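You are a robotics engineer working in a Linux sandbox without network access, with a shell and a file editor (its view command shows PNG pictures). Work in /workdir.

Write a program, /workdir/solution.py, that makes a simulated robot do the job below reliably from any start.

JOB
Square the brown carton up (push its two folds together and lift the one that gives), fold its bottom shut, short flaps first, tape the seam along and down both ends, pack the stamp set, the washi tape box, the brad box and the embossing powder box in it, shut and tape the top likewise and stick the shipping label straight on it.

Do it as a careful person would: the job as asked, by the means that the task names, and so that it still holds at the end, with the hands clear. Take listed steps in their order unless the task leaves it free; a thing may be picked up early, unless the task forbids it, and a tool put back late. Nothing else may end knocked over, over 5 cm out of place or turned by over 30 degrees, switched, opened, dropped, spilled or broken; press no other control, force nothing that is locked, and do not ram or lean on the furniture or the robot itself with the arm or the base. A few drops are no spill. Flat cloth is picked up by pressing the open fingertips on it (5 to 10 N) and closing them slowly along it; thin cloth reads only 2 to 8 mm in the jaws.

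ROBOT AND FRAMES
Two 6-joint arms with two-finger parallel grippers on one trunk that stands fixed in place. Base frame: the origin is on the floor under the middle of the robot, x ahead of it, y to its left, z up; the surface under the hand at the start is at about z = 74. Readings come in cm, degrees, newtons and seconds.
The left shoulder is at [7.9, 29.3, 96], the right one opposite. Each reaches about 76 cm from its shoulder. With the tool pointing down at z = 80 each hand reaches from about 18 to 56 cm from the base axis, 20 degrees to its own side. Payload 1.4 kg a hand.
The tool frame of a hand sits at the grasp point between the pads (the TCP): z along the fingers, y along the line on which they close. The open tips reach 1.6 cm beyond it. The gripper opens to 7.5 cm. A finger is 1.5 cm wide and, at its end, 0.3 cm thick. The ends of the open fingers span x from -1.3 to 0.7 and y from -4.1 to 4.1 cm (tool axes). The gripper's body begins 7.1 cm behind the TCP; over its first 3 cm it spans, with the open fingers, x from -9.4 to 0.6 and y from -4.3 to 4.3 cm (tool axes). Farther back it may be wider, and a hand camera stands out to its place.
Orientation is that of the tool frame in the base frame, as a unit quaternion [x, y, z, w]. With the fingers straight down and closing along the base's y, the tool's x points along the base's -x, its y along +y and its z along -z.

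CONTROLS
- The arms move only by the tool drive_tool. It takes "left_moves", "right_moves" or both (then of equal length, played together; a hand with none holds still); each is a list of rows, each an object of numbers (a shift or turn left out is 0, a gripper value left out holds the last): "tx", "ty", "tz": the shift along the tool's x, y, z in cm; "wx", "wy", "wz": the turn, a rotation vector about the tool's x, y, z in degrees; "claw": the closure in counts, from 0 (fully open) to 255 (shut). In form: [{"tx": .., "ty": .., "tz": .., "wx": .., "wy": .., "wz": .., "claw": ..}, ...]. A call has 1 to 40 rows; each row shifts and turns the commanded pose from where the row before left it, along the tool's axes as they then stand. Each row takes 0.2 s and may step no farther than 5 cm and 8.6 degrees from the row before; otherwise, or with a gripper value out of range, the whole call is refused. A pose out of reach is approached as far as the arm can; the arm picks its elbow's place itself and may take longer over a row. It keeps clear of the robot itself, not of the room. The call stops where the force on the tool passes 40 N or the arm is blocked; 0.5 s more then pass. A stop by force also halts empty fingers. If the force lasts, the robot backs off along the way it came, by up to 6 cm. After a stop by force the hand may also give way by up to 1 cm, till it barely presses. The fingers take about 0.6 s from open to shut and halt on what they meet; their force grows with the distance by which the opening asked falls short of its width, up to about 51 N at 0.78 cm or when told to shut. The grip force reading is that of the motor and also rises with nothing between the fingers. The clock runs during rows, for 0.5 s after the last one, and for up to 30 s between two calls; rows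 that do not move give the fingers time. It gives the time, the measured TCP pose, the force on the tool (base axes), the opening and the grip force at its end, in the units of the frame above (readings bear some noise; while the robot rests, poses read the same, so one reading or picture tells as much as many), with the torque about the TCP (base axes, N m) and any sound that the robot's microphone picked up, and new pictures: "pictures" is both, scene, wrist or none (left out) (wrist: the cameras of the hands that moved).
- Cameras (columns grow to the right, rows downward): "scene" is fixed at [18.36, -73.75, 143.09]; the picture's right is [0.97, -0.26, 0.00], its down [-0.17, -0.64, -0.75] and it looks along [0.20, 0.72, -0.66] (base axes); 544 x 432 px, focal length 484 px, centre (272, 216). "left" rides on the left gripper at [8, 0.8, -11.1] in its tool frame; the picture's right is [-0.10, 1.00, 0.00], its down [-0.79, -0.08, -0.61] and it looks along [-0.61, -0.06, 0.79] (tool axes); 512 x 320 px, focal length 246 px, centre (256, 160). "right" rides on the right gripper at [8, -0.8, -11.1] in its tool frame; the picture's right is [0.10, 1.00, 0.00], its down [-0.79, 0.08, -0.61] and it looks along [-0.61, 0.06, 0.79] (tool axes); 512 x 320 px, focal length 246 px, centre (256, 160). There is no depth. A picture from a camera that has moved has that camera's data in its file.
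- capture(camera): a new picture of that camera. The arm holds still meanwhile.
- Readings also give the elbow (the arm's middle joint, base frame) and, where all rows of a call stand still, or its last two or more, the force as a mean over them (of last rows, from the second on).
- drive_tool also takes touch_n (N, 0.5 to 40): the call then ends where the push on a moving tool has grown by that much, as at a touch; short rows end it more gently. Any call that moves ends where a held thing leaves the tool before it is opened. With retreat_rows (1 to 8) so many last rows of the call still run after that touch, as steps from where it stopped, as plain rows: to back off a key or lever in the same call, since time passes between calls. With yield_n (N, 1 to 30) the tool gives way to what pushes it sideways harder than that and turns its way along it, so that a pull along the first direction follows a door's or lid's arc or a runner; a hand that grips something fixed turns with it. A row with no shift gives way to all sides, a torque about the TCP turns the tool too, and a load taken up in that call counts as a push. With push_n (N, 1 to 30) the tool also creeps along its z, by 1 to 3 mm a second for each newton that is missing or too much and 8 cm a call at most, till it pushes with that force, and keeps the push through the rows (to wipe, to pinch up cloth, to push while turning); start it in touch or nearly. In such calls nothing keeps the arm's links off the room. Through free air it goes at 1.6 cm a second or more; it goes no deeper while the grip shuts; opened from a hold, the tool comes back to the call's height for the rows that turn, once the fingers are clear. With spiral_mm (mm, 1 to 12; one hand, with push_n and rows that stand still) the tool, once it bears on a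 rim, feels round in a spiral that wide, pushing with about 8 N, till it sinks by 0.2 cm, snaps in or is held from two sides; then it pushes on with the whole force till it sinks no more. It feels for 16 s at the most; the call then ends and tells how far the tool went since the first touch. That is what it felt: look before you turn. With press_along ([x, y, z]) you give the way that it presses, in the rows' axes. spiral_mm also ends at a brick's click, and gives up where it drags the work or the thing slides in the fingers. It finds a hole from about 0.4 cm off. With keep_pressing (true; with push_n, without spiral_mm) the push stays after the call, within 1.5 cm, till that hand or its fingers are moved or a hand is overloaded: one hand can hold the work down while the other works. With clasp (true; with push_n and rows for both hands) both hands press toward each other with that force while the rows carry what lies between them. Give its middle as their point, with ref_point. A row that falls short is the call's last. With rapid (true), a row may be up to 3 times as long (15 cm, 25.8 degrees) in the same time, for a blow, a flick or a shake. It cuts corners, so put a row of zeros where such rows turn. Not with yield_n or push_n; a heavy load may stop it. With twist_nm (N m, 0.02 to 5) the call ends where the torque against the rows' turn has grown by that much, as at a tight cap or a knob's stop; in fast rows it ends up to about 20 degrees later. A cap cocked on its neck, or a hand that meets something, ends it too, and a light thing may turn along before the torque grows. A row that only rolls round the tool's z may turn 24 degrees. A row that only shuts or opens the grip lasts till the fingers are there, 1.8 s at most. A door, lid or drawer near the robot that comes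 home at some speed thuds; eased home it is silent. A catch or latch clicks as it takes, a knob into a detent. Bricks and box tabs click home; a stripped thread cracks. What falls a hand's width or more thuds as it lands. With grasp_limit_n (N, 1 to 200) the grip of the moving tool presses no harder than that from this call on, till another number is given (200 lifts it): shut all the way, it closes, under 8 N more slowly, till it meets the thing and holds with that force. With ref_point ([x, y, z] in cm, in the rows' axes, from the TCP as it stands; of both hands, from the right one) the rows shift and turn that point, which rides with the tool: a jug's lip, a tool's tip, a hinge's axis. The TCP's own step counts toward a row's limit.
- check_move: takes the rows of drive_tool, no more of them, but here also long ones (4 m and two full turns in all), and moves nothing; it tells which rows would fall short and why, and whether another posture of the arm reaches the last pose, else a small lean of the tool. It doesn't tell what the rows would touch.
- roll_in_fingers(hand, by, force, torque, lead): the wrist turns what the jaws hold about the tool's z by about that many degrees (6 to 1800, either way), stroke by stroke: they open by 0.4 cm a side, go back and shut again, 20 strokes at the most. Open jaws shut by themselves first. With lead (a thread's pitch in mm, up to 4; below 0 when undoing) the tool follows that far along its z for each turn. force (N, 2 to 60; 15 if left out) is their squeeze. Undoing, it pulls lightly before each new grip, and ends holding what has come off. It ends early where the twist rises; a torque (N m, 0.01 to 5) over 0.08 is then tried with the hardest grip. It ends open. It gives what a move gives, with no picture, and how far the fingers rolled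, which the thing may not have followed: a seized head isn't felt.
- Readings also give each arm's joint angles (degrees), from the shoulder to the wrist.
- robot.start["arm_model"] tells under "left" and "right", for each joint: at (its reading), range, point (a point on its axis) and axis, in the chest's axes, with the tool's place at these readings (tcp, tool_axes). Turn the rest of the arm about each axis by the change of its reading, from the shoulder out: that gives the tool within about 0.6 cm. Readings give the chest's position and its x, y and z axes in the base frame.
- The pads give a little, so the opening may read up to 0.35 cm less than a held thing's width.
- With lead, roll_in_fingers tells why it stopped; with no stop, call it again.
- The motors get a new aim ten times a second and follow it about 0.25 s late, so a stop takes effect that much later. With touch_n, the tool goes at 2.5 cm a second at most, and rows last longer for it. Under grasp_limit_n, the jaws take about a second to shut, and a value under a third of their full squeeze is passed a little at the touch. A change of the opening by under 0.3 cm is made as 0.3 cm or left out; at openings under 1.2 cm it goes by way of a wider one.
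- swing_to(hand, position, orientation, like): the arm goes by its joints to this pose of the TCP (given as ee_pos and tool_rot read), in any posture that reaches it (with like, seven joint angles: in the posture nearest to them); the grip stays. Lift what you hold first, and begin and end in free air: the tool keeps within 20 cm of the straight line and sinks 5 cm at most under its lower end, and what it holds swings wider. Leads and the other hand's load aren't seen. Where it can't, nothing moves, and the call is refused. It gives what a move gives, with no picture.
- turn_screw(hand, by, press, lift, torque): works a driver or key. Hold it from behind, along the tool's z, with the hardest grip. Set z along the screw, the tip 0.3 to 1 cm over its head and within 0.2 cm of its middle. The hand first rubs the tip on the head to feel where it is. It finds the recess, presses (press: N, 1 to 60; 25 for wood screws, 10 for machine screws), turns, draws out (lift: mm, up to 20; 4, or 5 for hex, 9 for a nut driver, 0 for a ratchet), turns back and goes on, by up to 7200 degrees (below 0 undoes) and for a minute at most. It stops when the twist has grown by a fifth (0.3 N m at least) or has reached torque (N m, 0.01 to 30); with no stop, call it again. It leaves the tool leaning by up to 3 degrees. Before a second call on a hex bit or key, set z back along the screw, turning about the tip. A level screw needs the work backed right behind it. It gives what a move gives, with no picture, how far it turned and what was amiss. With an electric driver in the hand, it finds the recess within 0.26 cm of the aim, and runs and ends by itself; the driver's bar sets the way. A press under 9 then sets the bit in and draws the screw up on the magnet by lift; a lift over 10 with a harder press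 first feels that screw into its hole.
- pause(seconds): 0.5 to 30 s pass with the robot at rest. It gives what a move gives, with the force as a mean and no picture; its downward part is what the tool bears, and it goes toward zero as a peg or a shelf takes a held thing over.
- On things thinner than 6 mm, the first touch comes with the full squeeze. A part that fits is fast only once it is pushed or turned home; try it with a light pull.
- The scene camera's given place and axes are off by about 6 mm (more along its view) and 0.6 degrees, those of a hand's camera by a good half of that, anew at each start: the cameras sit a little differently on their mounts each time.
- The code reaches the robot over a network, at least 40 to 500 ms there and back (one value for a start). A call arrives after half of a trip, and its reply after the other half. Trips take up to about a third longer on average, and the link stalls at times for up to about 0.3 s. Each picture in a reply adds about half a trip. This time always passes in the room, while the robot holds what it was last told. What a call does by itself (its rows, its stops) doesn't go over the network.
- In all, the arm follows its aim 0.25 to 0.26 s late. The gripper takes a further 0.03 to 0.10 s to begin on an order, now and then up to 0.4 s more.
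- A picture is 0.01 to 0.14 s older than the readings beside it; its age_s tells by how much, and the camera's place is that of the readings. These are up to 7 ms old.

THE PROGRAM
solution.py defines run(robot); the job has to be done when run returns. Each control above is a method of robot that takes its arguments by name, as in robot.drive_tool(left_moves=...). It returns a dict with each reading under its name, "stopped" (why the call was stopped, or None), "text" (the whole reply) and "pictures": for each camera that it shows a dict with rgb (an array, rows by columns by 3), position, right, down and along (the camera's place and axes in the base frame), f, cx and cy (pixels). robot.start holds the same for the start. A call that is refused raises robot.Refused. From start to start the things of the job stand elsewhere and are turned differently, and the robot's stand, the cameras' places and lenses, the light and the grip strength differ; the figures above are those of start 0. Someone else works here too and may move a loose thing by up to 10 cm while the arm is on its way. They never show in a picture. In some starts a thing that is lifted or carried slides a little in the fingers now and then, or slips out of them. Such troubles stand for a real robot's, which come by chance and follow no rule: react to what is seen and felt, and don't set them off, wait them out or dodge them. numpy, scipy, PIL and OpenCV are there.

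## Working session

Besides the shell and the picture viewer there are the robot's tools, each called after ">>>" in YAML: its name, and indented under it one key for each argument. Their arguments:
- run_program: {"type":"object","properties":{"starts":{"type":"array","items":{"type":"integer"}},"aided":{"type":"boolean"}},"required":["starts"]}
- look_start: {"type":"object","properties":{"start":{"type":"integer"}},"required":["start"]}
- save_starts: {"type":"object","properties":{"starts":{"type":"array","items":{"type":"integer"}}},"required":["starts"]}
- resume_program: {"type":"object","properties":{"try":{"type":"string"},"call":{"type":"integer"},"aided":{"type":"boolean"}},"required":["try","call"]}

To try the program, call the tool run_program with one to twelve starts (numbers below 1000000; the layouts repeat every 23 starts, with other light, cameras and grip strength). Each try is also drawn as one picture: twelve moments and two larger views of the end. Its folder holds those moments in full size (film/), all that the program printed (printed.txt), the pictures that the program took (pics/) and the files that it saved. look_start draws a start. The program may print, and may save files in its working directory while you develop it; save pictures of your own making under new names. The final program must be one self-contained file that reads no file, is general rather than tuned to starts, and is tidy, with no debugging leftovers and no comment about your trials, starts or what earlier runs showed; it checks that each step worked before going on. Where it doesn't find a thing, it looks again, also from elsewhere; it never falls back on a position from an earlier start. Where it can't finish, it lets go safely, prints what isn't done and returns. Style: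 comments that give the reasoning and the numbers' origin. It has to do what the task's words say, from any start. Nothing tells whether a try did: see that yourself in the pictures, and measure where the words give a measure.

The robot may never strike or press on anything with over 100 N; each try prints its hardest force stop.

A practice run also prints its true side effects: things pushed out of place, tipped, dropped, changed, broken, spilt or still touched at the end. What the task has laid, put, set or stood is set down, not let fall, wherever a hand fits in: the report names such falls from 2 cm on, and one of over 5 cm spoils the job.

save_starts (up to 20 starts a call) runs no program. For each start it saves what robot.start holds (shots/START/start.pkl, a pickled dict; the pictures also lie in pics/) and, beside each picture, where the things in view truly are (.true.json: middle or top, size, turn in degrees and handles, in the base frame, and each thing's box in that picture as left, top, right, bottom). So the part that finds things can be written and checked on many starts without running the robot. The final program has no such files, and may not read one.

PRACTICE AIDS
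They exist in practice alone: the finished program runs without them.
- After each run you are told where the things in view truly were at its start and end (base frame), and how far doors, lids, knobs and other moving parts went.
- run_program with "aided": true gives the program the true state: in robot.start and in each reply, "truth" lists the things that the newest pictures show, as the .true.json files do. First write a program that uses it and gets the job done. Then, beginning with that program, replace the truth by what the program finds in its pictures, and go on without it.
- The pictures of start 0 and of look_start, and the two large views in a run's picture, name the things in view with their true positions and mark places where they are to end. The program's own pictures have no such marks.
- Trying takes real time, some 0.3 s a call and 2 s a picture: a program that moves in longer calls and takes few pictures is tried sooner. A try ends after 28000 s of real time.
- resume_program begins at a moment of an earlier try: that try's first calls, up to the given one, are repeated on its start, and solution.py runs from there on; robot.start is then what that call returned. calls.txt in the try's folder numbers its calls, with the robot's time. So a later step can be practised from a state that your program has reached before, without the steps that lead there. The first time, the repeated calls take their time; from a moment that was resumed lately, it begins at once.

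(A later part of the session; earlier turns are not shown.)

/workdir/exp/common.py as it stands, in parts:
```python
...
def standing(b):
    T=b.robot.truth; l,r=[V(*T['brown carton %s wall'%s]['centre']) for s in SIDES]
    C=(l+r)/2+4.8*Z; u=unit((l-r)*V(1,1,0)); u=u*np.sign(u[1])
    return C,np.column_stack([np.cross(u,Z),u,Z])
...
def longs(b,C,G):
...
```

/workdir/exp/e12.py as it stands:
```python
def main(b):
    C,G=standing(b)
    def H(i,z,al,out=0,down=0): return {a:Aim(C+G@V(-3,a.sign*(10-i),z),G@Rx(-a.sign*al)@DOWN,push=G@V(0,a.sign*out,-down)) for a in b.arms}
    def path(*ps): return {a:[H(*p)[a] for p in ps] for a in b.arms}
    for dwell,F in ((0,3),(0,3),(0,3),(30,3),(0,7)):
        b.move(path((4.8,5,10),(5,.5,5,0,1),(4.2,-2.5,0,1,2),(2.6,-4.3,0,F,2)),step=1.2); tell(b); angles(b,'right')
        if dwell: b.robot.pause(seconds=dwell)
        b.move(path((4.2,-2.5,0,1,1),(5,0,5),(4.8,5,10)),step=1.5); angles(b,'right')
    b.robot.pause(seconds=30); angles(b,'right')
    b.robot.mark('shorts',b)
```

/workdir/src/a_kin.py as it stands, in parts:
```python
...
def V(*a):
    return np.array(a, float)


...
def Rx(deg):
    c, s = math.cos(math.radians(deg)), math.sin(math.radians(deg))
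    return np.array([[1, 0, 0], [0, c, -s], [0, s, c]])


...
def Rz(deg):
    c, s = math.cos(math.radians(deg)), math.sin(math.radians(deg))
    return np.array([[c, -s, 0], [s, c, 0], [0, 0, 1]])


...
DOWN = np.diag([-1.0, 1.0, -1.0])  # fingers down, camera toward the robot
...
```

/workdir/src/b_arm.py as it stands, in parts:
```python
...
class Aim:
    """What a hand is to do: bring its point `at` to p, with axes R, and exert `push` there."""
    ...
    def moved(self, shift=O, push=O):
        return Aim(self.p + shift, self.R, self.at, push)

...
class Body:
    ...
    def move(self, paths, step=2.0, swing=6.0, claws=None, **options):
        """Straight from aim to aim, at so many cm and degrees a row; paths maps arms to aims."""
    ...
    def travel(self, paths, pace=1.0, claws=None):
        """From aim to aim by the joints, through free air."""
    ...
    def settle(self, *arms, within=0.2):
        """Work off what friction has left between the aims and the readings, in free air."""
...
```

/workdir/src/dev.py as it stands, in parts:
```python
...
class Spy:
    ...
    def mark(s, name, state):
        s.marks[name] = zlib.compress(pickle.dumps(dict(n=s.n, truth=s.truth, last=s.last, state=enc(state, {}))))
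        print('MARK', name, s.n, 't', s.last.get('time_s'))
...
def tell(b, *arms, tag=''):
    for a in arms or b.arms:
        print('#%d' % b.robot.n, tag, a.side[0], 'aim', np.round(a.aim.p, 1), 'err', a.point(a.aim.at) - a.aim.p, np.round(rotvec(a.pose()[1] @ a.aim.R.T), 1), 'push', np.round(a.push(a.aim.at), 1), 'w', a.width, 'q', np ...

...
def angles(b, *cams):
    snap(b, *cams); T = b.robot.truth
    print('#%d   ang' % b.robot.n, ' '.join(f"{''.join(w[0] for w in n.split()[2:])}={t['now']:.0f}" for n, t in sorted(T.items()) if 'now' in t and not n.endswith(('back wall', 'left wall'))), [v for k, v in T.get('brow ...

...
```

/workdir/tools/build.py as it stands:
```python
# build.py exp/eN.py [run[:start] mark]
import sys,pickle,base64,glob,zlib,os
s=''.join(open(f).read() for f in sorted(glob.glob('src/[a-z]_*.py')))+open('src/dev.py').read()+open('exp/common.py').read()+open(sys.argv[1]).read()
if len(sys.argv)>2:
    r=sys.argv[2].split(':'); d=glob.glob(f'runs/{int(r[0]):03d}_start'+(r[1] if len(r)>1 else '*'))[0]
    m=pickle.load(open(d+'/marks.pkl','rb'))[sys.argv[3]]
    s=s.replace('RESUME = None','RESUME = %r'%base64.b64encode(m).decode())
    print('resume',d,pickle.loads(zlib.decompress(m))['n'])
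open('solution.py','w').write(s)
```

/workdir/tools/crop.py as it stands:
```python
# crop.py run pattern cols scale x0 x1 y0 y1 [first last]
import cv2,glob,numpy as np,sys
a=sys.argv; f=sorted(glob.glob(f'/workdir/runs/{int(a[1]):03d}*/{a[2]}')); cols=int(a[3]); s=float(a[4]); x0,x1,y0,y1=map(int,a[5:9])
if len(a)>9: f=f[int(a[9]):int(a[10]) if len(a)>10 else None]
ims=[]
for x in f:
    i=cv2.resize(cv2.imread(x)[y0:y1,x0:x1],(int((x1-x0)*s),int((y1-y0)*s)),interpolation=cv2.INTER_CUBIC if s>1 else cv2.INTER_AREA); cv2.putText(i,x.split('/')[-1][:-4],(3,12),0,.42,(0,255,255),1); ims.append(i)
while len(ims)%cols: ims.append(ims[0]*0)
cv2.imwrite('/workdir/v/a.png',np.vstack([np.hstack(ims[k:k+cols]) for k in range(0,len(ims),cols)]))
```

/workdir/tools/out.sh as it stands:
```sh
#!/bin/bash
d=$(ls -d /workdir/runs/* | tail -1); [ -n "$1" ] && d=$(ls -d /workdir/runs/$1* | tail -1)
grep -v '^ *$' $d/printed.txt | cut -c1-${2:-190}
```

```bash
cd /workdir && sed -i 's/b.move(path((4.8,5,10),(5,.5,5,0,1),(4.2,-2.5,0,1,2),(2.6,-4.3,0,F,2))/b.move(path((4,5,15),(4,.5,10,0,1),(3.4,-2.5,4,1,3),(2.3,-4.5,0,F,3))/; s/path((4.2,-2.5,0,1,1),(5,0,5),(4.8,5,10))/path((3.4,-2.5,4,1,1),(4,0,10),(4,5,15))/' exp/e12.py && python tools/build.py exp/e12.py 35 shorts
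```

```text
resume runs/035_start13 56
```

>>> resume_program:
  try: "035_start13"
  call: 56
  aided: true

```text
start 13: the program ran to its end; ended at 168 s after 23 calls; force stops 0; side effects: none; picture: runs/037_start13/film.png
truly, at the start (base frame, cm): brown carton middle [36.8, -6.3, 74.2], turned -91.0 degrees; stamp set middle [31.6, 10.8, 75.5], turned -42.0 degrees; brown carton inside top [32.6, -6.2, 81.3], turned -91.0 degrees; washi tape box middle [28.4, 20.3, 75.9], turned 1.0 degrees; brad box middle [46.5, 8.0, 75.2], turned 86.0 degrees; embossing powder box middle [46.3, 18.0, 75.7], turned 12.0 degrees; shipping label middle [56.2, 17.2, 81.5], turned -87.0 degrees; brown carton left bottom flap middle [28.9, -3.1, 74.8], turned to 0.0 degrees (shut 90.0, open 0.0); brown carton front bottom flap middle [28.4, -6.1, 74.2], turned to 0.0 degrees (shut 90.0, open 0.0); brown carton back bottom flap middle [28.1, -20.1, 75.1], turned to 0.0 degrees (shut 90.0, open 0.0); brown carton left wall middle [36.9, -3.3, 74.8], turned to 2.0 degrees (shut 90.0, open 0.0); brown carton right bottom flap middle [28.4, -23.1, 74.4], turned to -0.0 degrees (shut 90.0, open 0.0); brown carton back wall middle [36.5, -20.3, 75.1], turned to 178.0 degrees (shut 90.0, open 0.0); brown carton right wall middle [36.4, -23.3, 74.4], turned to 2.0 degrees (shut 90.0, open 0.0); brown carton left top flap middle [44.9, -3.5, 74.8], turned to 0.0 degrees (shut 90.0, open 0.0); brown carton front top flap middle [45.2, -6.5, 74.2], turned to 0.0 degrees (shut 90.0, open 0.0)
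truly, at the end (base frame, cm): brown carton middle [28.6, -10.4, 85.9], turned -92.0 degrees; stamp set middle [31.6, 10.8, 75.5], turned -42.0 degrees; brown carton inside top [35.8, -10.7, 90.1], turned -92.0 degrees; washi tape box middle [28.4, 20.3, 75.9], turned 1.0 degrees; brad box middle [46.5, 8.0, 75.2], turned 86.0 degrees; embossing powder box middle [46.3, 18.0, 75.7], turned 12.0 degrees; shipping label middle [56.2, 17.2, 81.5], turned -87.0 degrees; brown carton front bottom flap middle [28.6, -10.4, 94.3], turned to -1.4 degrees (shut 90.0, open 0.0); brown carton left bottom flap middle [36.0, -4.1, 89.7], turned to 99.9 degrees (shut 90.0, open 0.0); brown carton right bottom flap middle [35.7, -17.5, 89.8], turned to 98.7 degrees (shut 90.0, open 0.0); brown carton back bottom flap middle [43.1, -11.2, 94.3], turned to -1.4 degrees (shut 90.0, open 0.0); brown carton left wall middle [36.2, -0.6, 85.9], turned to 88.8 degrees (shut 90.0, open 0.0); brown carton right wall middle [35.5, -21.0, 85.9], turned to 88.8 degrees (shut 90.0, open 0.0); brown carton back wall middle [43.0, -11.2, 85.9], turned to 91.2 degrees (shut 90.0, open 0.0); brown carton left top flap middle [36.2, -0.7, 77.9], turned to 1.3 degrees (shut 90.0, open 0.0); brown carton right top flap middle [35.5, -21.0, 77.9], turned to -0.0 degrees (shut 90.0, open 0.0)
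truly, parts that move: brown carton left bottom flap turns from 90 (shut) to 0 (open) degrees: 0 at the start, 0 to 167.9 on the way, 99.9 at the end; brown carton front bottom flap turns from 90 (shut) to 0 (open) degrees: 0 at the start, -1.5 to 0 on the way, -1.4 at the end; brown carton back bottom flap turns from 90 (shut) to 0 (open) degrees: 0 at the start, -1.5 to 0 on the way, -1.4 at the end; brown carton left wall turns from 90 (shut) to 0 (open) degrees: 2 at the start, 2 to 88.9 on the way, 88.8 at the end; brown carton right bottom flap turns from 90 (shut) to 0 (open) degrees: -0 at the start, -0 to 169.8 on the way, 98.7 at the end; brown carton back wall turns from 90 (shut) to 0 (open) degrees: 178 at the start, 91.1 to 178 on the way, 91.2 at the end; brown carton right wall turns from 90 (shut) to 0 (open) degrees: 2 at the start, 2 to 88.9 on the way, 88.8 at the end; brown carton left top flap turns from 90 (shut) to 0 (open) degrees: 0 at the start, 0 to 1.4 on the way, 1.3 at the end
  0.92 -0.07] [1.5 0.3 0.2] push [-0.4  1.9 -3.4] w 0.0 q [48 41 70 65 90 48]
#69  r aim [ 32.7 -18.8  86.2] err [-0.01 -0.46 -0.05] [-1.3 -0.3  0.1] push [-0.3 -2.1 -2.5] w 0.0 q [ 19  22 102  62  91  18]
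#70   ang bbf=-1 btf=-0 fbf=-1 ftf=1 lbf=159 ltf=1 rbf=156 rtf=-0 rw=87 [[28.7, -10.5, 85.9], -92.0, 90]
#73   ang bbf=-1 btf=-0 fbf=-1 ftf=1 lbf=105 ltf=1 rbf=106 rtf=-0 rw=87 [[28.7, -10.5, 85.9], -92.0, 90]
#74  l aim [33.2 -3.4 86.2] err [-0.3   1.98  0.16] [ 3.5  1.  -0.2] push [-0.2  4.4 -4.4] w 0.0 q [48 41 70 67 91 47]
#74  r aim [ 32.7 -18.8  86.2] err [-0.28 -1.63  0.21] [-3.4  0.8  0.1] push [-0.4 -3.9 -4.9] w 0.0 q [ 18  22 101  64  93  18]
#75   ang bbf=-1 btf=-0 fbf=-1 ftf=1 lbf=168 ltf=1 rbf=170 rtf=-0 rw=89 [[28.6, -10.5, 85.9], -92.0, 90]
#77   ang bbf=-1 btf=-0 fbf=-1 ftf=1 lbf=100 ltf=1 rbf=99 rtf=-0 rw=89 [[28.6, -10.4, 85.9], -92.0, 90]
#79   ang bbf=-1 btf=-0 fbf=-1 ftf=1 lbf=100 ltf=1 rbf=99 rtf=-0 rw=89 [[28.6, -10.4, 85.9], -92.0, 90]
MARK shorts 79 t 167.2
```

```bash
cd /workdir && tools/out.sh | cut -c1-130 | head -24
```

```text
#57  l aim [33.2 -3.4 86.2] err [0.1  0.5  0.37] [0.4 0.  0.1] push [-0.4  2.2 -4.9] w 0.0 q [48 41 70 65 89 48]
#57  r aim [ 32.7 -18.8  86.2] err [ 0.05 -0.47 -0.06] [-0.8  0.  -0.3] push [-0.3 -2.2 -3. ] w 0.0 q [ 19  22 101  63  91  18]
#58   ang bbf=-2 btf=-0 fbf=-2 ftf=0 lbf=152 ltf=1 rbf=153 rtf=-0 rw=87 [[28.8, -10.6, 85.9], -92.0, 90]
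#60   ang bbf=-2 btf=-0 fbf=-2 ftf=0 lbf=80 ltf=1 rbf=81 rtf=-0 rw=87 [[28.8, -10.6, 85.9], -92.0, 90]
#61  l aim [33.2 -3.4 86.2] err [-0.06  0.75  0.17] [0.7 0.4 0.2] push [-0.4  2.2 -4.2] w 0.0 q [48 41 70 65 89 48]
#61  r aim [ 32.7 -18.8  86.2] err [ 0.06 -0.56  0.01] [-0.9  0.2 -0.4] push [-0.3 -1.9 -3.8] w 0.0 q [ 18  22 101  63  91  18]
#62   ang bbf=-2 btf=-0 fbf=-2 ftf=0 lbf=157 ltf=1 rbf=154 rtf=-0 rw=87 [[28.8, -10.6, 85.9], -92.0, 90]
#64   ang bbf=-2 btf=-0 fbf=-2 ftf=0 lbf=95 ltf=1 rbf=96 rtf=-0 rw=87 [[28.8, -10.6, 85.9], -92.0, 90]
#65  l aim [33.2 -3.4 86.2] err [-0.17  0.92 -0.04] [1.5 0.7 0.1] push [-0.1  1.9 -3.5] w 0.0 q [48 41 70 65 90 48]
#65  r aim [ 32.7 -18.8  86.2] err [ 0.04 -0.53 -0.12] [-1.1  0.  -0. ] push [-0.3 -2.  -2.6] w 0.0 q [ 19  22 101  63  91  18]
#66   ang bbf=-2 btf=-0 fbf=-1 ftf=1 lbf=159 ltf=1 rbf=156 rtf=-0 rw=87 [[28.7, -10.6, 85.9], -92.0, 90]
#68   ang bbf=-1 btf=-0 fbf=-1 ftf=1 lbf=96 ltf=1 rbf=97 rtf=-0 rw=87 [[28.7, -10.6, 85.9], -92.0, 90]
#69  l aim [33.2 -3.4 86.2] err [ 0.05  0.92 -0.07] [1.5 0.3 0.2] push [-0.4  1.9 -3.4] w 0.0 q [48 41 70 65 90 48]
#69  r aim [ 32.7 -18.8  86.2] err [-0.01 -0.46 -0.05] [-1.3 -0.3  0.1] push [-0.3 -2.1 -2.5] w 0.0 q [ 19  22 102  62  91  18]
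#70   ang bbf=-1 btf=-0 fbf=-1 ftf=1 lbf=159 ltf=1 rbf=156 rtf=-0 rw=87 [[28.7, -10.5, 85.9], -92.0, 90]
#73   ang bbf=-1 btf=-0 fbf=-1 ftf=1 lbf=105 ltf=1 rbf=106 rtf=-0 rw=87 [[28.7, -10.5, 85.9], -92.0, 90]
#74  l aim [33.2 -3.4 86.2] err [-0.3   1.98  0.16] [ 3.5  1.  -0.2] push [-0.2  4.4 -4.4] w 0.0 q [48 41 70 67 91 47]
#74  r aim [ 32.7 -18.8  86.2] err [-0.28 -1.63  0.21] [-3.4  0.8  0.1] push [-0.4 -3.9 -4.9] w 0.0 q [ 18  22 101  64  93  18]
#75   ang bbf=-1 btf=-0 fbf=-1 ftf=1 lbf=168 ltf=1 rbf=170 rtf=-0 rw=89 [[28.6, -10.5, 85.9], -92.0, 90]
#77   ang bbf=-1 btf=-0 fbf=-1 ftf=1 lbf=100 ltf=1 rbf=99 rtf=-0 rw=89 [[28.6, -10.4, 85.9], -92.0, 90]
#79   ang bbf=-1 btf=-0 fbf=-1 ftf=1 lbf=100 ltf=1 rbf=99 rtf=-0 rw=89 [[28.6, -10.4, 85.9], -92.0, 90]
MARK shorts 79 t 167.2
```

```bash
cd /workdir
cat > exp/e12.py <<'E'
def main(b):
    L,R=b.arms
    C,G=standing(b)
    b.move({a:Aim(C+G@V(-3,a.sign*10,9),G@Rx(-a.sign*35)@DOWN) for a in b.arms})
    longs(b,C,G); b.robot.mark('longs',b)
    b.travel({R:Aim(V(34,-30,97),DOWN)})
    C,G=standing(b)
    a=Aim(C+G@V(0,6,.7),G@Rx(-30)@Rz(-90)@DOWN)
    b.travel({L:a.moved(7*Z)},claws={L:7.5}); b.settle(L)
    b.move({L:[a.moved(),a.moved(O,-5*Z)]},step=1); tell(b,L); angles(b,'scene','left','right')
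    b.robot.mark('held',b)
E
python tools/build.py exp/e12.py 37 shorts; python tools/dry.py 13 | grep '!!'
```

```text
resume runs/037_start13 79
!! margin right 1.8 [ 1. 18. 82. 86. 91. -1.]
```

>>> resume_program:
  try: "037_start13"
  call: 79
  aided: true

```text
start 13: the program ran to its end; ended at 198 s after 23 calls; force stops 0; side effects: order box back bottom is still touched; order box front bottom is still touched; picture: runs/038_start13/film.png
truly, at the start (base frame, cm): brown carton middle [36.8, -6.3, 74.2], turned -91.0 degrees; stamp set middle [31.6, 10.8, 75.5], turned -42.0 degrees; brown carton inside top [32.6, -6.2, 81.3], turned -91.0 degrees; washi tape box middle [28.4, 20.3, 75.9], turned 1.0 degrees; brad box middle [46.5, 8.0, 75.2], turned 86.0 degrees; embossing powder box middle [46.3, 18.0, 75.7], turned 12.0 degrees; shipping label middle [56.2, 17.2, 81.5], turned -87.0 degrees; brown carton left bottom flap middle [28.9, -3.1, 74.8], turned to 0.0 degrees (shut 90.0, open 0.0); brown carton front bottom flap middle [28.4, -6.1, 74.2], turned to 0.0 degrees (shut 90.0, open 0.0); brown carton back bottom flap middle [28.1, -20.1, 75.1], turned to 0.0 degrees (shut 90.0, open 0.0); brown carton left wall middle [36.9, -3.3, 74.8], turned to 2.0 degrees (shut 90.0, open 0.0); brown carton right bottom flap middle [28.4, -23.1, 74.4], turned to -0.0 degrees (shut 90.0, open 0.0); brown carton back wall middle [36.5, -20.3, 75.1], turned to 178.0 degrees (shut 90.0, open 0.0); brown carton right wall middle [36.4, -23.3, 74.4], turned to 2.0 degrees (shut 90.0, open 0.0); brown carton left top flap middle [44.9, -3.5, 74.8], turned to 0.0 degrees (shut 90.0, open 0.0); brown carton front top flap middle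 [45.2, -6.5, 74.2], turned to 0.0 degrees (shut 90.0, open 0.0)
truly, at the end (base frame, cm): brown carton middle [24.1, -14.7, 86.0], turned -60.0 degrees; brown carton inside top [30.3, -11.1, 90.2], turned -60.0 degrees; embossing powder box middle [46.3, 18.0, 75.7], turned 12.0 degrees; shipping label middle [56.2, 17.2, 81.5], turned -87.0 degrees; brown carton left bottom flap middle [27.0, -5.6, 89.8], turned to 99.3 degrees (shut 90.0, open 0.0); brown carton left wall middle [25.4, -2.5, 85.9], turned to 87.2 degrees (shut 90.0, open 0.0); brown carton back bottom flap middle [37.5, -7.6, 94.2], turned to -12.2 degrees (shut 90.0, open 0.0); brown carton front bottom flap middle [25.8, -13.6, 93.7], turned to 34.3 degrees (shut 90.0, open 0.0); brown carton back wall middle [36.9, -8.1, 85.9], turned to 92.8 degrees (shut 90.0, open 0.0); brown carton right bottom flap middle [33.9, -17.0, 89.9], turned to 98.4 degrees (shut 90.0, open 0.0); brown carton right wall middle [35.6, -20.2, 86.0], turned to 87.2 degrees (shut 90.0, open 0.0); brown carton front top flap middle [24.2, -14.7, 77.6], turned to 1.4 degrees (shut 90.0, open 0.0); brown carton right top flap middle [35.5, -20.3, 78.0], turned to -0.0 degrees (shut 90.0, open 0.0); red tape gun middle [42.4, -41.9, 76.9], turned 10.0 degrees; label feeder middle [58.8, 17.3, 77.7], turned -87.0 degrees; carton leaflet middle [70.8, -12.6, 87.3], turned -89.0 degrees
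truly, parts that move: brown carton left bottom flap turns from 90 (shut) to 0 (open) degrees: 0 at the start, 0 to 167.9 on the way, 99.3 at the end; brown carton front bottom flap turns from 90 (shut) to 0 (open) degrees: 0 at the start, -1.5 to 68.1 on the way, 34.3 at the end; brown carton back bottom flap turns from 90 (shut) to 0 (open) degrees: 0 at the start, -12.2 to 9.4 on the way, -12.2 at the end; brown carton left wall turns from 90 (shut) to 0 (open) degrees: 2 at the start, 2 to 88.9 on the way, 87.2 at the end; brown carton right bottom flap turns from 90 (shut) to 0 (open) degrees: -0 at the start, -0 to 169.8 on the way, 98.4 at the end; brown carton back wall turns from 90 (shut) to 0 (open) degrees: 178 at the start, 91.1 to 178 on the way, 92.8 at the end; brown carton right wall turns from 90 (shut) to 0 (open) degrees: 2 at the start, 2 to 88.9 on the way, 87.2 at the end; brown carton left top flap turns from 90 (shut) to 0 (open) degrees: 0 at the start, 0 to 1.4 on the way, 1.3 at the end
#85   ang bbf=-1 btf=0 fbf=-1 ftf=1 lbf=100 ltf=1 rbf=99 rtf=-0 rw=89 [[28.6, -10.4, 85.9], -92.0, 90]
#88   ang bbf=9 btf=-1 fbf=63 ftf=4 lbf=100 ltf=1 rbf=99 rtf=-0 rw=87 [[28.1, -10.6, 85.9], -88.0, 90]
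#89  l aim [38.4 -9.7 90.9] err [ 4.16 -0.34  2.37] [-3.5 -8.6  3.3] push [-5.1 -1.4 -6.5] w 0.0 q [36 33 83 22 60 46]
#89  r aim [ 33.3 -11.9  90.9] err [-1.61  0.81  1.55] [3.2 3.2 1.2] push [ 3.   0.3 -7. ] w 0.0 q [ 11  16 108  54  46  14]
#91   ang bbf=8 btf=-1 fbf=68 ftf=4 lbf=100 ltf=1 rbf=99 rtf=-0 rw=87 [[28.0, -10.7, 85.9], -87.0, 90]
#93   ang bbf=1 btf=-1 fbf=35 ftf=2 lbf=100 ltf=1 rbf=99 rtf=-0 rw=87 [[24.5, -13.4, 85.9], -68.0, 90]
MARK longs 93 t 186.2
#99  l aim [29.1 -5.4 91.4] err [ 0.3  -0.07  0.5 ] [-0.3 -1.   0.2] push [-0.1 -0.8 -6.6] w 7.46 q [ 57  11 104  30  85  -8]
#102   ang bbf=-12 btf=4 fbf=34 ftf=1 lbf=99 ltf=1 rbf=98 rtf=-0 rw=87 [[24.1, -14.7, 86.0], -60.0, 90]
MARK held 102 t 197.3
```

```bash
cd /workdir && tools/out.sh | cut -c1-130 | head -24;  python tools/crop.py 38 'pics/*scene.png' 4 1.2 150 430 60 320
```

```text
#85   ang bbf=-1 btf=0 fbf=-1 ftf=1 lbf=100 ltf=1 rbf=99 rtf=-0 rw=89 [[28.6, -10.4, 85.9], -92.0, 90]
#88   ang bbf=9 btf=-1 fbf=63 ftf=4 lbf=100 ltf=1 rbf=99 rtf=-0 rw=87 [[28.1, -10.6, 85.9], -88.0, 90]
#89  l aim [38.4 -9.7 90.9] err [ 4.16 -0.34  2.37] [-3.5 -8.6  3.3] push [-5.1 -1.4 -6.5] w 0.0 q [36 33 83 22 60 46]
#89  r aim [ 33.3 -11.9  90.9] err [-1.61  0.81  1.55] [3.2 3.2 1.2] push [ 3.   0.3 -7. ] w 0.0 q [ 11  16 108  54  46  14]
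#91   ang bbf=8 btf=-1 fbf=68 ftf=4 lbf=100 ltf=1 rbf=99 rtf=-0 rw=87 [[28.0, -10.7, 85.9], -87.0, 90]
#93   ang bbf=1 btf=-1 fbf=35 ftf=2 lbf=100 ltf=1 rbf=99 rtf=-0 rw=87 [[24.5, -13.4, 85.9], -68.0, 90]
MARK longs 93 t 186.2
#99  l aim [29.1 -5.4 91.4] err [ 0.3  -0.07  0.5 ] [-0.3 -1.   0.2] push [-0.1 -0.8 -6.6] w 7.46 q [ 57  11 104  30  85  -8]
#102   ang bbf=-12 btf=4 fbf=34 ftf=1 lbf=99 ltf=1 rbf=98 rtf=-0 rw=87 [[24.1, -14.7, 86.0], -60.0, 90]
MARK held 102 t 197.3
```

View /workdir/v/a.png

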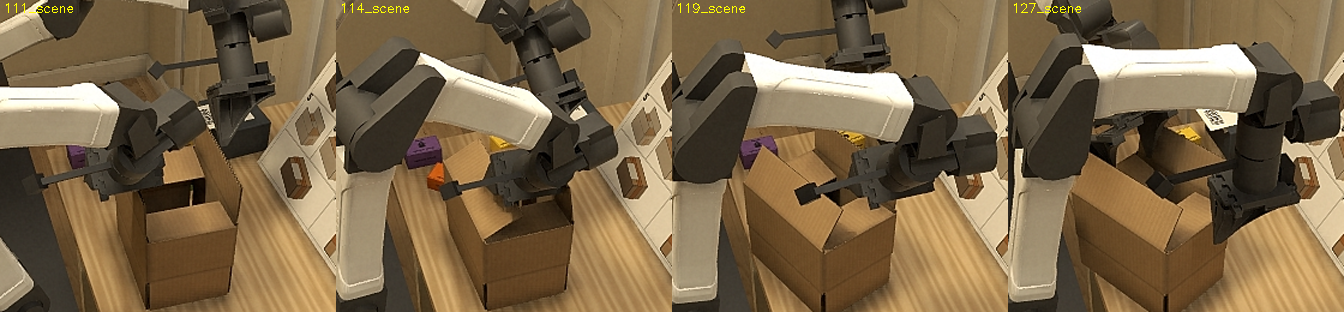

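```bash
cd /workdir && cat src/a_kin.py && cat src/b_arm.py
```

```text
import itertools
import math

import cv2
import numpy as np
from scipy.optimize import least_squares
from scipy.spatial.transform import Rotation

X, Y, Z = np.eye(3)
O = np.zeros(3)
SIDES = ("left", "right")
TABLE = 74.0


class Trouble(Exception):
    """A step did not work."""


class Stopped(Trouble):
    """The robot cut a move short."""


# ------------------------------------------------------------------ geometry


def V(*a):
    return np.array(a, float)


def norm(v):
    return float(np.linalg.norm(v))


def unit(v):
    return np.asarray(v, float) / np.linalg.norm(v)


def cos(deg):
    return np.cos(np.radians(deg))


def sin(deg):
    return np.sin(np.radians(deg))


def wrap(deg, period=360.0):
    return (deg + period / 2) % period - period / 2


def turn(v):
    """The matrix of a rotation vector in degrees."""
    return cv2.Rodrigues(np.radians(np.asarray(v, float)))[0]


def rotvec(R):
    return np.degrees(Rotation.from_matrix(R).as_rotvec())


def Rx(deg):
    c, s = math.cos(math.radians(deg)), math.sin(math.radians(deg))
    return np.array([[1, 0, 0], [0, c, -s], [0, s, c]])


def Ry(deg):
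    c, s = math.cos(math.radians(deg)), math.sin(math.radians(deg))
    return np.array([[c, 0, s], [0, 1, 0], [-s, 0, c]])


def Rz(deg):
    c, s = math.cos(math.radians(deg)), math.sin(math.radians(deg))
    return np.array([[c, -s, 0], [s, c, 0], [0, 0, 1]])


def frame(z, x):
    """Axes with z as given and x as near to the given one as can be."""
    z = unit(z)
    x = unit(x - (x @ z) * z)
    return np.column_stack([x, np.cross(z, x), z])


CUBE = np.array(list(itertools.product((-0.5, 0.5), repeat=3)))


class Box:
    def __init__(self, centre, R, size):
        self.centre, self.R, self.size = np.asarray(centre, float), R, np.asarray(size, float)

    def corners(self):
        return self.centre + (CUBE * self.size) @ self.R.T

    def distance(self, points):
        """Signed distance of the points from the box."""
        d = np.abs((points - self.centre) @ self.R) - self.size / 2
        return np.linalg.norm(np.maximum(d, 0), axis=-1) + np.minimum(d.max(-1), 0)


# ---------------------------------------------------------------- kinematics

# Link lengths and joint ranges are those of robot.start["arm_model"]; its third joint is fixed.
UPPER, FORE, FORE_UP, WRIST, HAND, TIP_OFF = 26.4, 24.5, 6.0, 7.4, 16.63, 4.4
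Q_LOW, Q_HIGH = V(-148, -88, 2, -88, 2, -118), V(173, 118, 175, 88, 178, 118)
DOWN = np.diag([-1.0, 1.0, -1.0])  # fingers down, camera toward the robot


def shoulder(sign):
    return V(6, 30 * sign, 96)


def chain(sign, q):
    """A point on each joint's axis, the axes, and the tool pose; sign is +1 for the left arm."""
    R1 = Rz(-sign * q[0])
    p2 = shoulder(sign) + 2 * R1[:, 0]
    p3 = p2 + UPPER * (R1 @ Ry(q[1]))[:, 2]
    p4 = p3 + R1 @ Ry(q[1] + q[2] - 90) @ V(FORE, 0, FORE_UP)
    R4 = R1 @ Ry(q[1] + q[2] + q[3] - 180)
    p5 = p4 - WRIST * R4[:, 2]
    R5 = R4 @ Rx(sign * (q[4] - 90))
    R6 = R5 @ Rz(sign * q[5])
    points = np.array([shoulder(sign), p2, p3, p4, p5, p5])
    axes = np.array([-sign * Z, R1[:, 1], R1[:, 1], R1[:, 1], sign * R4[:, 0], sign * R5[:, 2]])
    return points, axes, p5 + R6 @ V(-TIP_OFF, 0, -HAND), R6 @ DOWN


def forward(sign, q):
    return chain(sign, q)[2:]


def inverse(sign, p, R):
    """Joint angles (elbow up) for a tool pose, and how many cm the wrist could reach farther."""
    w = p - HAND * R[:, 2] - TIP_OFF * R[:, 0] - shoulder(sign)
    yaw = math.atan2(w[1], w[0])
    M = Rz(-math.degrees(yaw)) @ R @ DOWN
    side = math.asin(max(-1.0, min(1.0, -M[1, 2])))
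    pitch = math.atan2(M[0, 2], M[2, 2])
    roll = math.atan2(M[1, 0], M[1, 1])
    r = math.hypot(w[0], w[1]) - 2 + WRIST * math.sin(pitch)
    h = w[2] + WRIST * math.cos(pitch)
    fore, d = math.hypot(FORE, FORE_UP), math.hypot(r, h)
    bend = math.acos(max(-1.0, min(1.0, (d * d - UPPER**2 - fore**2) / (2 * UPPER * fore))))
    q2 = math.atan2(r, h) - math.atan2(fore * math.sin(bend), UPPER + fore * math.cos(bend))
    q3 = bend + math.atan2(FORE_UP, FORE)
    q4 = (pitch - q2 - q3) % (2 * math.pi) - math.pi
    return np.degrees([-sign * yaw, q2, q3, q4, sign * side + math.pi / 2, sign * roll]), UPPER + fore - d


# ---------------------------------------------------------------------- arms

TIP = V(-0.3, 0, 1.6)  # the middle of the shut fingertips, in tool axes
STIFFNESS = V(80, 80, 80, 10, 10, 10)  # N m per radian: joint deflection against the force read
FRICTION = V(0.22, 0.55, 0.5, 0.4, 0.5, 0.4)  # degrees by which each joint rests short of its aim
# The finger's outline as the hand cameras show it: z, the x of its slanted edge, its thickness.
FINGER = ((1.6, -1.3, 0.3), (0, -1.9, 0.5), (-1.5, -3.0, 0.9), (-3, -4.5, 1.5), (-4.3, -6.7, 2.1),
          (-5.3, -9.4, 2.3), (-6.7, -9.4, 2.3))


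def hand_shape(width):
    """The hand as balls (x, y, z, radius) in tool axes; the first ones are the fingertips."""
    balls = []
    for z, back, thick in FINGER:
        for x in np.linspace(0.6, back, 2 + int(-back / 1.6)):
            balls += [(x, s * (width / 2 + y), z, 0) for s in (1, -1) for y in (0, thick)]
    balls += [(x, y, -8, 0.9) for x in (-8.5, -6.5, -4.4, -2.3, -0.3) for y in (-3.4, -1.2, 1.2, 3.4)]
    balls += [(-TIP_OFF, 0, z, 3.1) for z in (-10.5, -13, -15.5, -18)]
    balls += [(x, 0, -11.7, 0.9) for x in (0.5, 2.5, 4.5, 6.5)] + [(8.8, 0, -11.9, 2.2)]
    return np.array(balls)


class Aim:
    """What a hand is to do: bring its point `at` to p, with axes R, and exert `push` there."""

    def __init__(self, p, R, at=TIP, push=O):
        self.p, self.R, self.at, self.push = np.asarray(p, float), R, at, push

    def pose(self):
        return self.p - self.R @ self.at, self.R

    def moved(self, shift=O, push=O):
        return Aim(self.p + shift, self.R, self.at, push)

    def toward(self, other, share):
        p = self.p + self.R @ (other.at - self.at)
        R = self.R @ turn(share * rotvec(self.R.T @ other.R))
        return Aim(p + share * (other.p - p), R, other.at, self.push + share * (other.push - self.push))


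class Arm:
    """One arm: its calibration, its readings, and the command that it holds."""

    def __init__(self, side, reading):
        self.side, self.sign = side, 1 if side == "left" else -1
        self.error = np.zeros(18)  # joint zeros, base turn and shift, camera turn and shift
        self.load = None  # (weight, centre of mass in tool axes) of what it carries
        self.read(reading)
        self.rest()

    def read(self, reading):
        self.q = np.array(reading[self.side + "_joint angles"])[[0, 1, 3, 4, 5, 6]]
        self.width = reading[self.side + "_grip_width"]

    def rest(self):
        """Take the present place as the command, as the robot does after a stop."""
        self.sent, self.lead = self.q.copy(), np.zeros(6)
        self.aim = Aim(*self.pose(), at=O)

    def to_world(self, p, R=None, error=None):
        error = self.error if error is None else error
        B, s = turn(error[6:9]), shoulder(self.sign)
        p = s + (p - s) @ B.T + error[9:12]
        return p if R is None else (p, B @ R)

    def pose(self, q=None, error=None):
        """Where the tool truly is at these joint readings."""
        error = self.error if error is None else error
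        return self.to_world(*forward(self.sign, (self.q if q is None else q) + error[:6]), error)

    def point(self, at=TIP):
        p, R = self.pose()
        return p + R @ at

    def joints(self, aim):
        """The readings at which the tool is at the aim, and the command that holds it there."""
        B, s = turn(self.error[6:9]), shoulder(self.sign)
        p, R = aim.pose()
        q, spare = inverse(self.sign, s + B.T @ (p - s - self.error[9:12]), B.T @ R)
        points, axes, p, R = chain(self.sign, q)
        forces = [(aim.push, aim.at)] + ([(self.load[0] * Z, self.load[1])] if self.load else [])
        torque = sum(np.cross(axes, (p + R @ at - points) / 100) @ f for f, at in forces)
        q = q - self.error[:6]
        return q, q + np.degrees(torque / STIFFNESS), spare

    def margin(self, aim):
        """Degrees left to the nearest joint limit; a cm of reach counts as 8 of them."""
        q, command, spare = self.joints(aim)
        both = np.array([q, command])
        return min((both - Q_LOW).min(), (Q_HIGH - both).min(), 8 * (spare - 0.4), 2 * (both[:, 2].min() - 25))

    def push(self, at):
        """The force that the point exerts, from how far the joints are held off their command."""
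        points, axes, p, R = chain(self.sign, self.q + self.error[:6])
        torque = np.radians(self.sent - self.lead - self.q) * STIFFNESS
        if self.load:
            torque -= np.cross(axes, (p + R @ self.load[1] - points) / 100) @ (self.load[0] * Z)
        weight = 1 / (FRICTION * STIFFNESS)
        J = np.cross(axes, (p + R @ at - points) / 100)
        return np.linalg.lstsq(J * weight[:, None], torque * weight, rcond=None)[0]

    def balls(self, q=None, width=None):
        """The hand and the links from the elbow on, as centres and radii."""
        q = (self.q if q is None else q) + self.error[:6]
        points, axes, p, R = chain(self.sign, q)
        hand = hand_shape(self.width if width is None else width)
        links = [points[2] + k * (points[3] - points[2]) for k in np.linspace(0, 1, 7)]
        links += [(points[3] + points[4]) / 2] + [points[4] + k * self.sign * axes[4] for k in (5, 7.5)]
        centres = np.vstack([p + hand[:, :3] @ R.T, links])
        return self.to_world(centres), np.r_[hand[:, 3], np.full(len(links), 3.7)]

    def clearance(self, aim, boxes, width=None):
        centres, radii = self.balls(self.joints(aim)[0], width)
        return min((box.distance(centres) - radii).min() for box in boxes)


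class Body:
    """Both arms, moved through drive_tool."""

    ROW = (4.6, 8.0)  # cm and degrees a row, just inside drive_tool's limits

    def __init__(self, robot):
        self.robot = robot
        self.left, self.right = self.arms = [Arm(side, robot.start) for side in SIDES]

    def send(self, commands, claws=None, **options):
        """Play lists of joint commands, leading each joint by its friction."""
        poses = {}
        for arm, qs in commands.items():
            poses[arm] = [forward(arm.sign, arm.sent)]
            for q in qs:
                arm.lead = np.clip(arm.lead + q - (arm.sent - arm.lead), -FRICTION, FRICTION)
                arm.sent = q + arm.lead
                poses[arm].append(forward(arm.sign, arm.sent))
        self.play(poses, claws, **options)

    def play(self, poses, claws=None, **options):
        rows = {arm: [] for arm in poses}
        for k in range(1, len(next(iter(poses.values())))):
            steps = {arm: (P[k - 1][1].T @ (P[k][0] - P[k - 1][0]), rotvec(P[k - 1][1].T @ P[k][1]))
                     for arm, P in poses.items()}
            n = max(math.ceil(max(norm(t) / 4.95, norm(w) / 8.55, 0.5)) for t, w in steps.values())
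            for arm, (t, w) in steps.items():
                for i in range(n):
                    step = [*turn(-w * i / n) @ t / n, *w / n]
                    rows[arm].append(dict(zip(("tx", "ty", "tz", "wx", "wy", "wz"), map(float, step))))
        for arm, width in (claws or {}).items():
            rows[arm][0]["claw"] = round(255 * (1 - min(max(width, 0), 7.5) / 7.5))
        for k in range(0, len(next(iter(rows.values()))), 40):
            reply = self.robot.drive_tool(**{a.side + "_moves": r[k:k + 40] for a, r in rows.items()}, **options)
            for arm in self.arms:
                arm.read(reply)
            if reply["stopped"] or "short by" in reply["text"]:
                for arm in rows:
                    arm.rest()
                raise Stopped(reply["stopped"] or "a pose is out of reach")

    def move(self, paths, step=2.0, swing=6.0, claws=None, **options):
        """Straight from aim to aim, at so many cm and degrees a row; paths maps arms to aims."""
        paths = {arm: p if isinstance(p, list) else [p] for arm, p in paths.items()}
        commands = {arm: [] for arm in paths}
        for k in range(len(next(iter(paths.values())))):
            n = 1
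            for arm, path in paths.items():
                a, b = arm.aim.toward(path[k], 0), path[k]
                n = max(n, norm(b.p - a.p) / step, norm(rotvec(a.R.T @ b.R)) / swing, norm(b.push - a.push) / 1.5)
            n = math.ceil(n)
            for arm, path in paths.items():
                aims = [arm.aim.toward(path[k], (i + 1) / n) for i in range(n)]
                commands[arm] += [np.clip(arm.joints(a)[1], Q_LOW + 1, Q_HIGH - 1) for a in aims]
                arm.aim = path[k]
        self.send(commands, claws, **options)

    def travel(self, paths, pace=1.0, claws=None):
        """From aim to aim by the joints, through free air."""
        paths = {arm: p if isinstance(p, list) else [p] for arm, p in paths.items()}
        commands = {}
        for arm, path in paths.items():
            qs = [arm.sent - arm.lead]
            for aim in path:
                a, b = qs[-1], np.clip(arm.joints(aim)[1], Q_LOW + 1, Q_HIGH - 1)
                P = [forward(arm.sign, a + (b - a) * k / 12) for k in range(13)]
                n = 12 * max(max(norm(p - o) / self.ROW[0], norm(rotvec(Q.T @ R)) / self.ROW[1])
                             for (o, Q), (p, R) in zip(P, P[1:]))
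                n = math.ceil(n / pace / 0.9 + 0.01)
                qs += [a + (b - a) * (k + 1) / n for k in range(n)]
            commands[arm], arm.aim = qs[1:], path[-1]
        n = max(map(len, commands.values()))
        self.send({arm: qs + qs[-1:] * (n - len(qs)) for arm, qs in commands.items()}, claws)

    def grip(self, claws, **options):
        self.play({arm: [forward(arm.sign, arm.sent)] * 2 for arm in claws}, claws, **options)

    def settle(self, *arms, within=0.2):
        """Work off what friction has left between the aims and the readings, in free air."""
        for _ in range(3):
            poses = {}
            for arm in arms:
                if norm(arm.point(arm.aim.at) - arm.aim.p) > within:
                    q, command, _ = arm.joints(arm.aim)
                    miss, before = q - arm.q, forward(arm.sign, arm.sent)
                    back = (miss * arm.lead < 0) & (np.abs(miss) > 0.2)
                    arm.lead = np.clip(np.where(back, np.sign(miss) * FRICTION, arm.lead + miss), -2.5, 2.5)
                    arm.sent = command + arm.lead
                    poses[arm] = [before, forward(arm.sign, arm.sent)]
            if not poses:
                return
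            self.play(poses)
```

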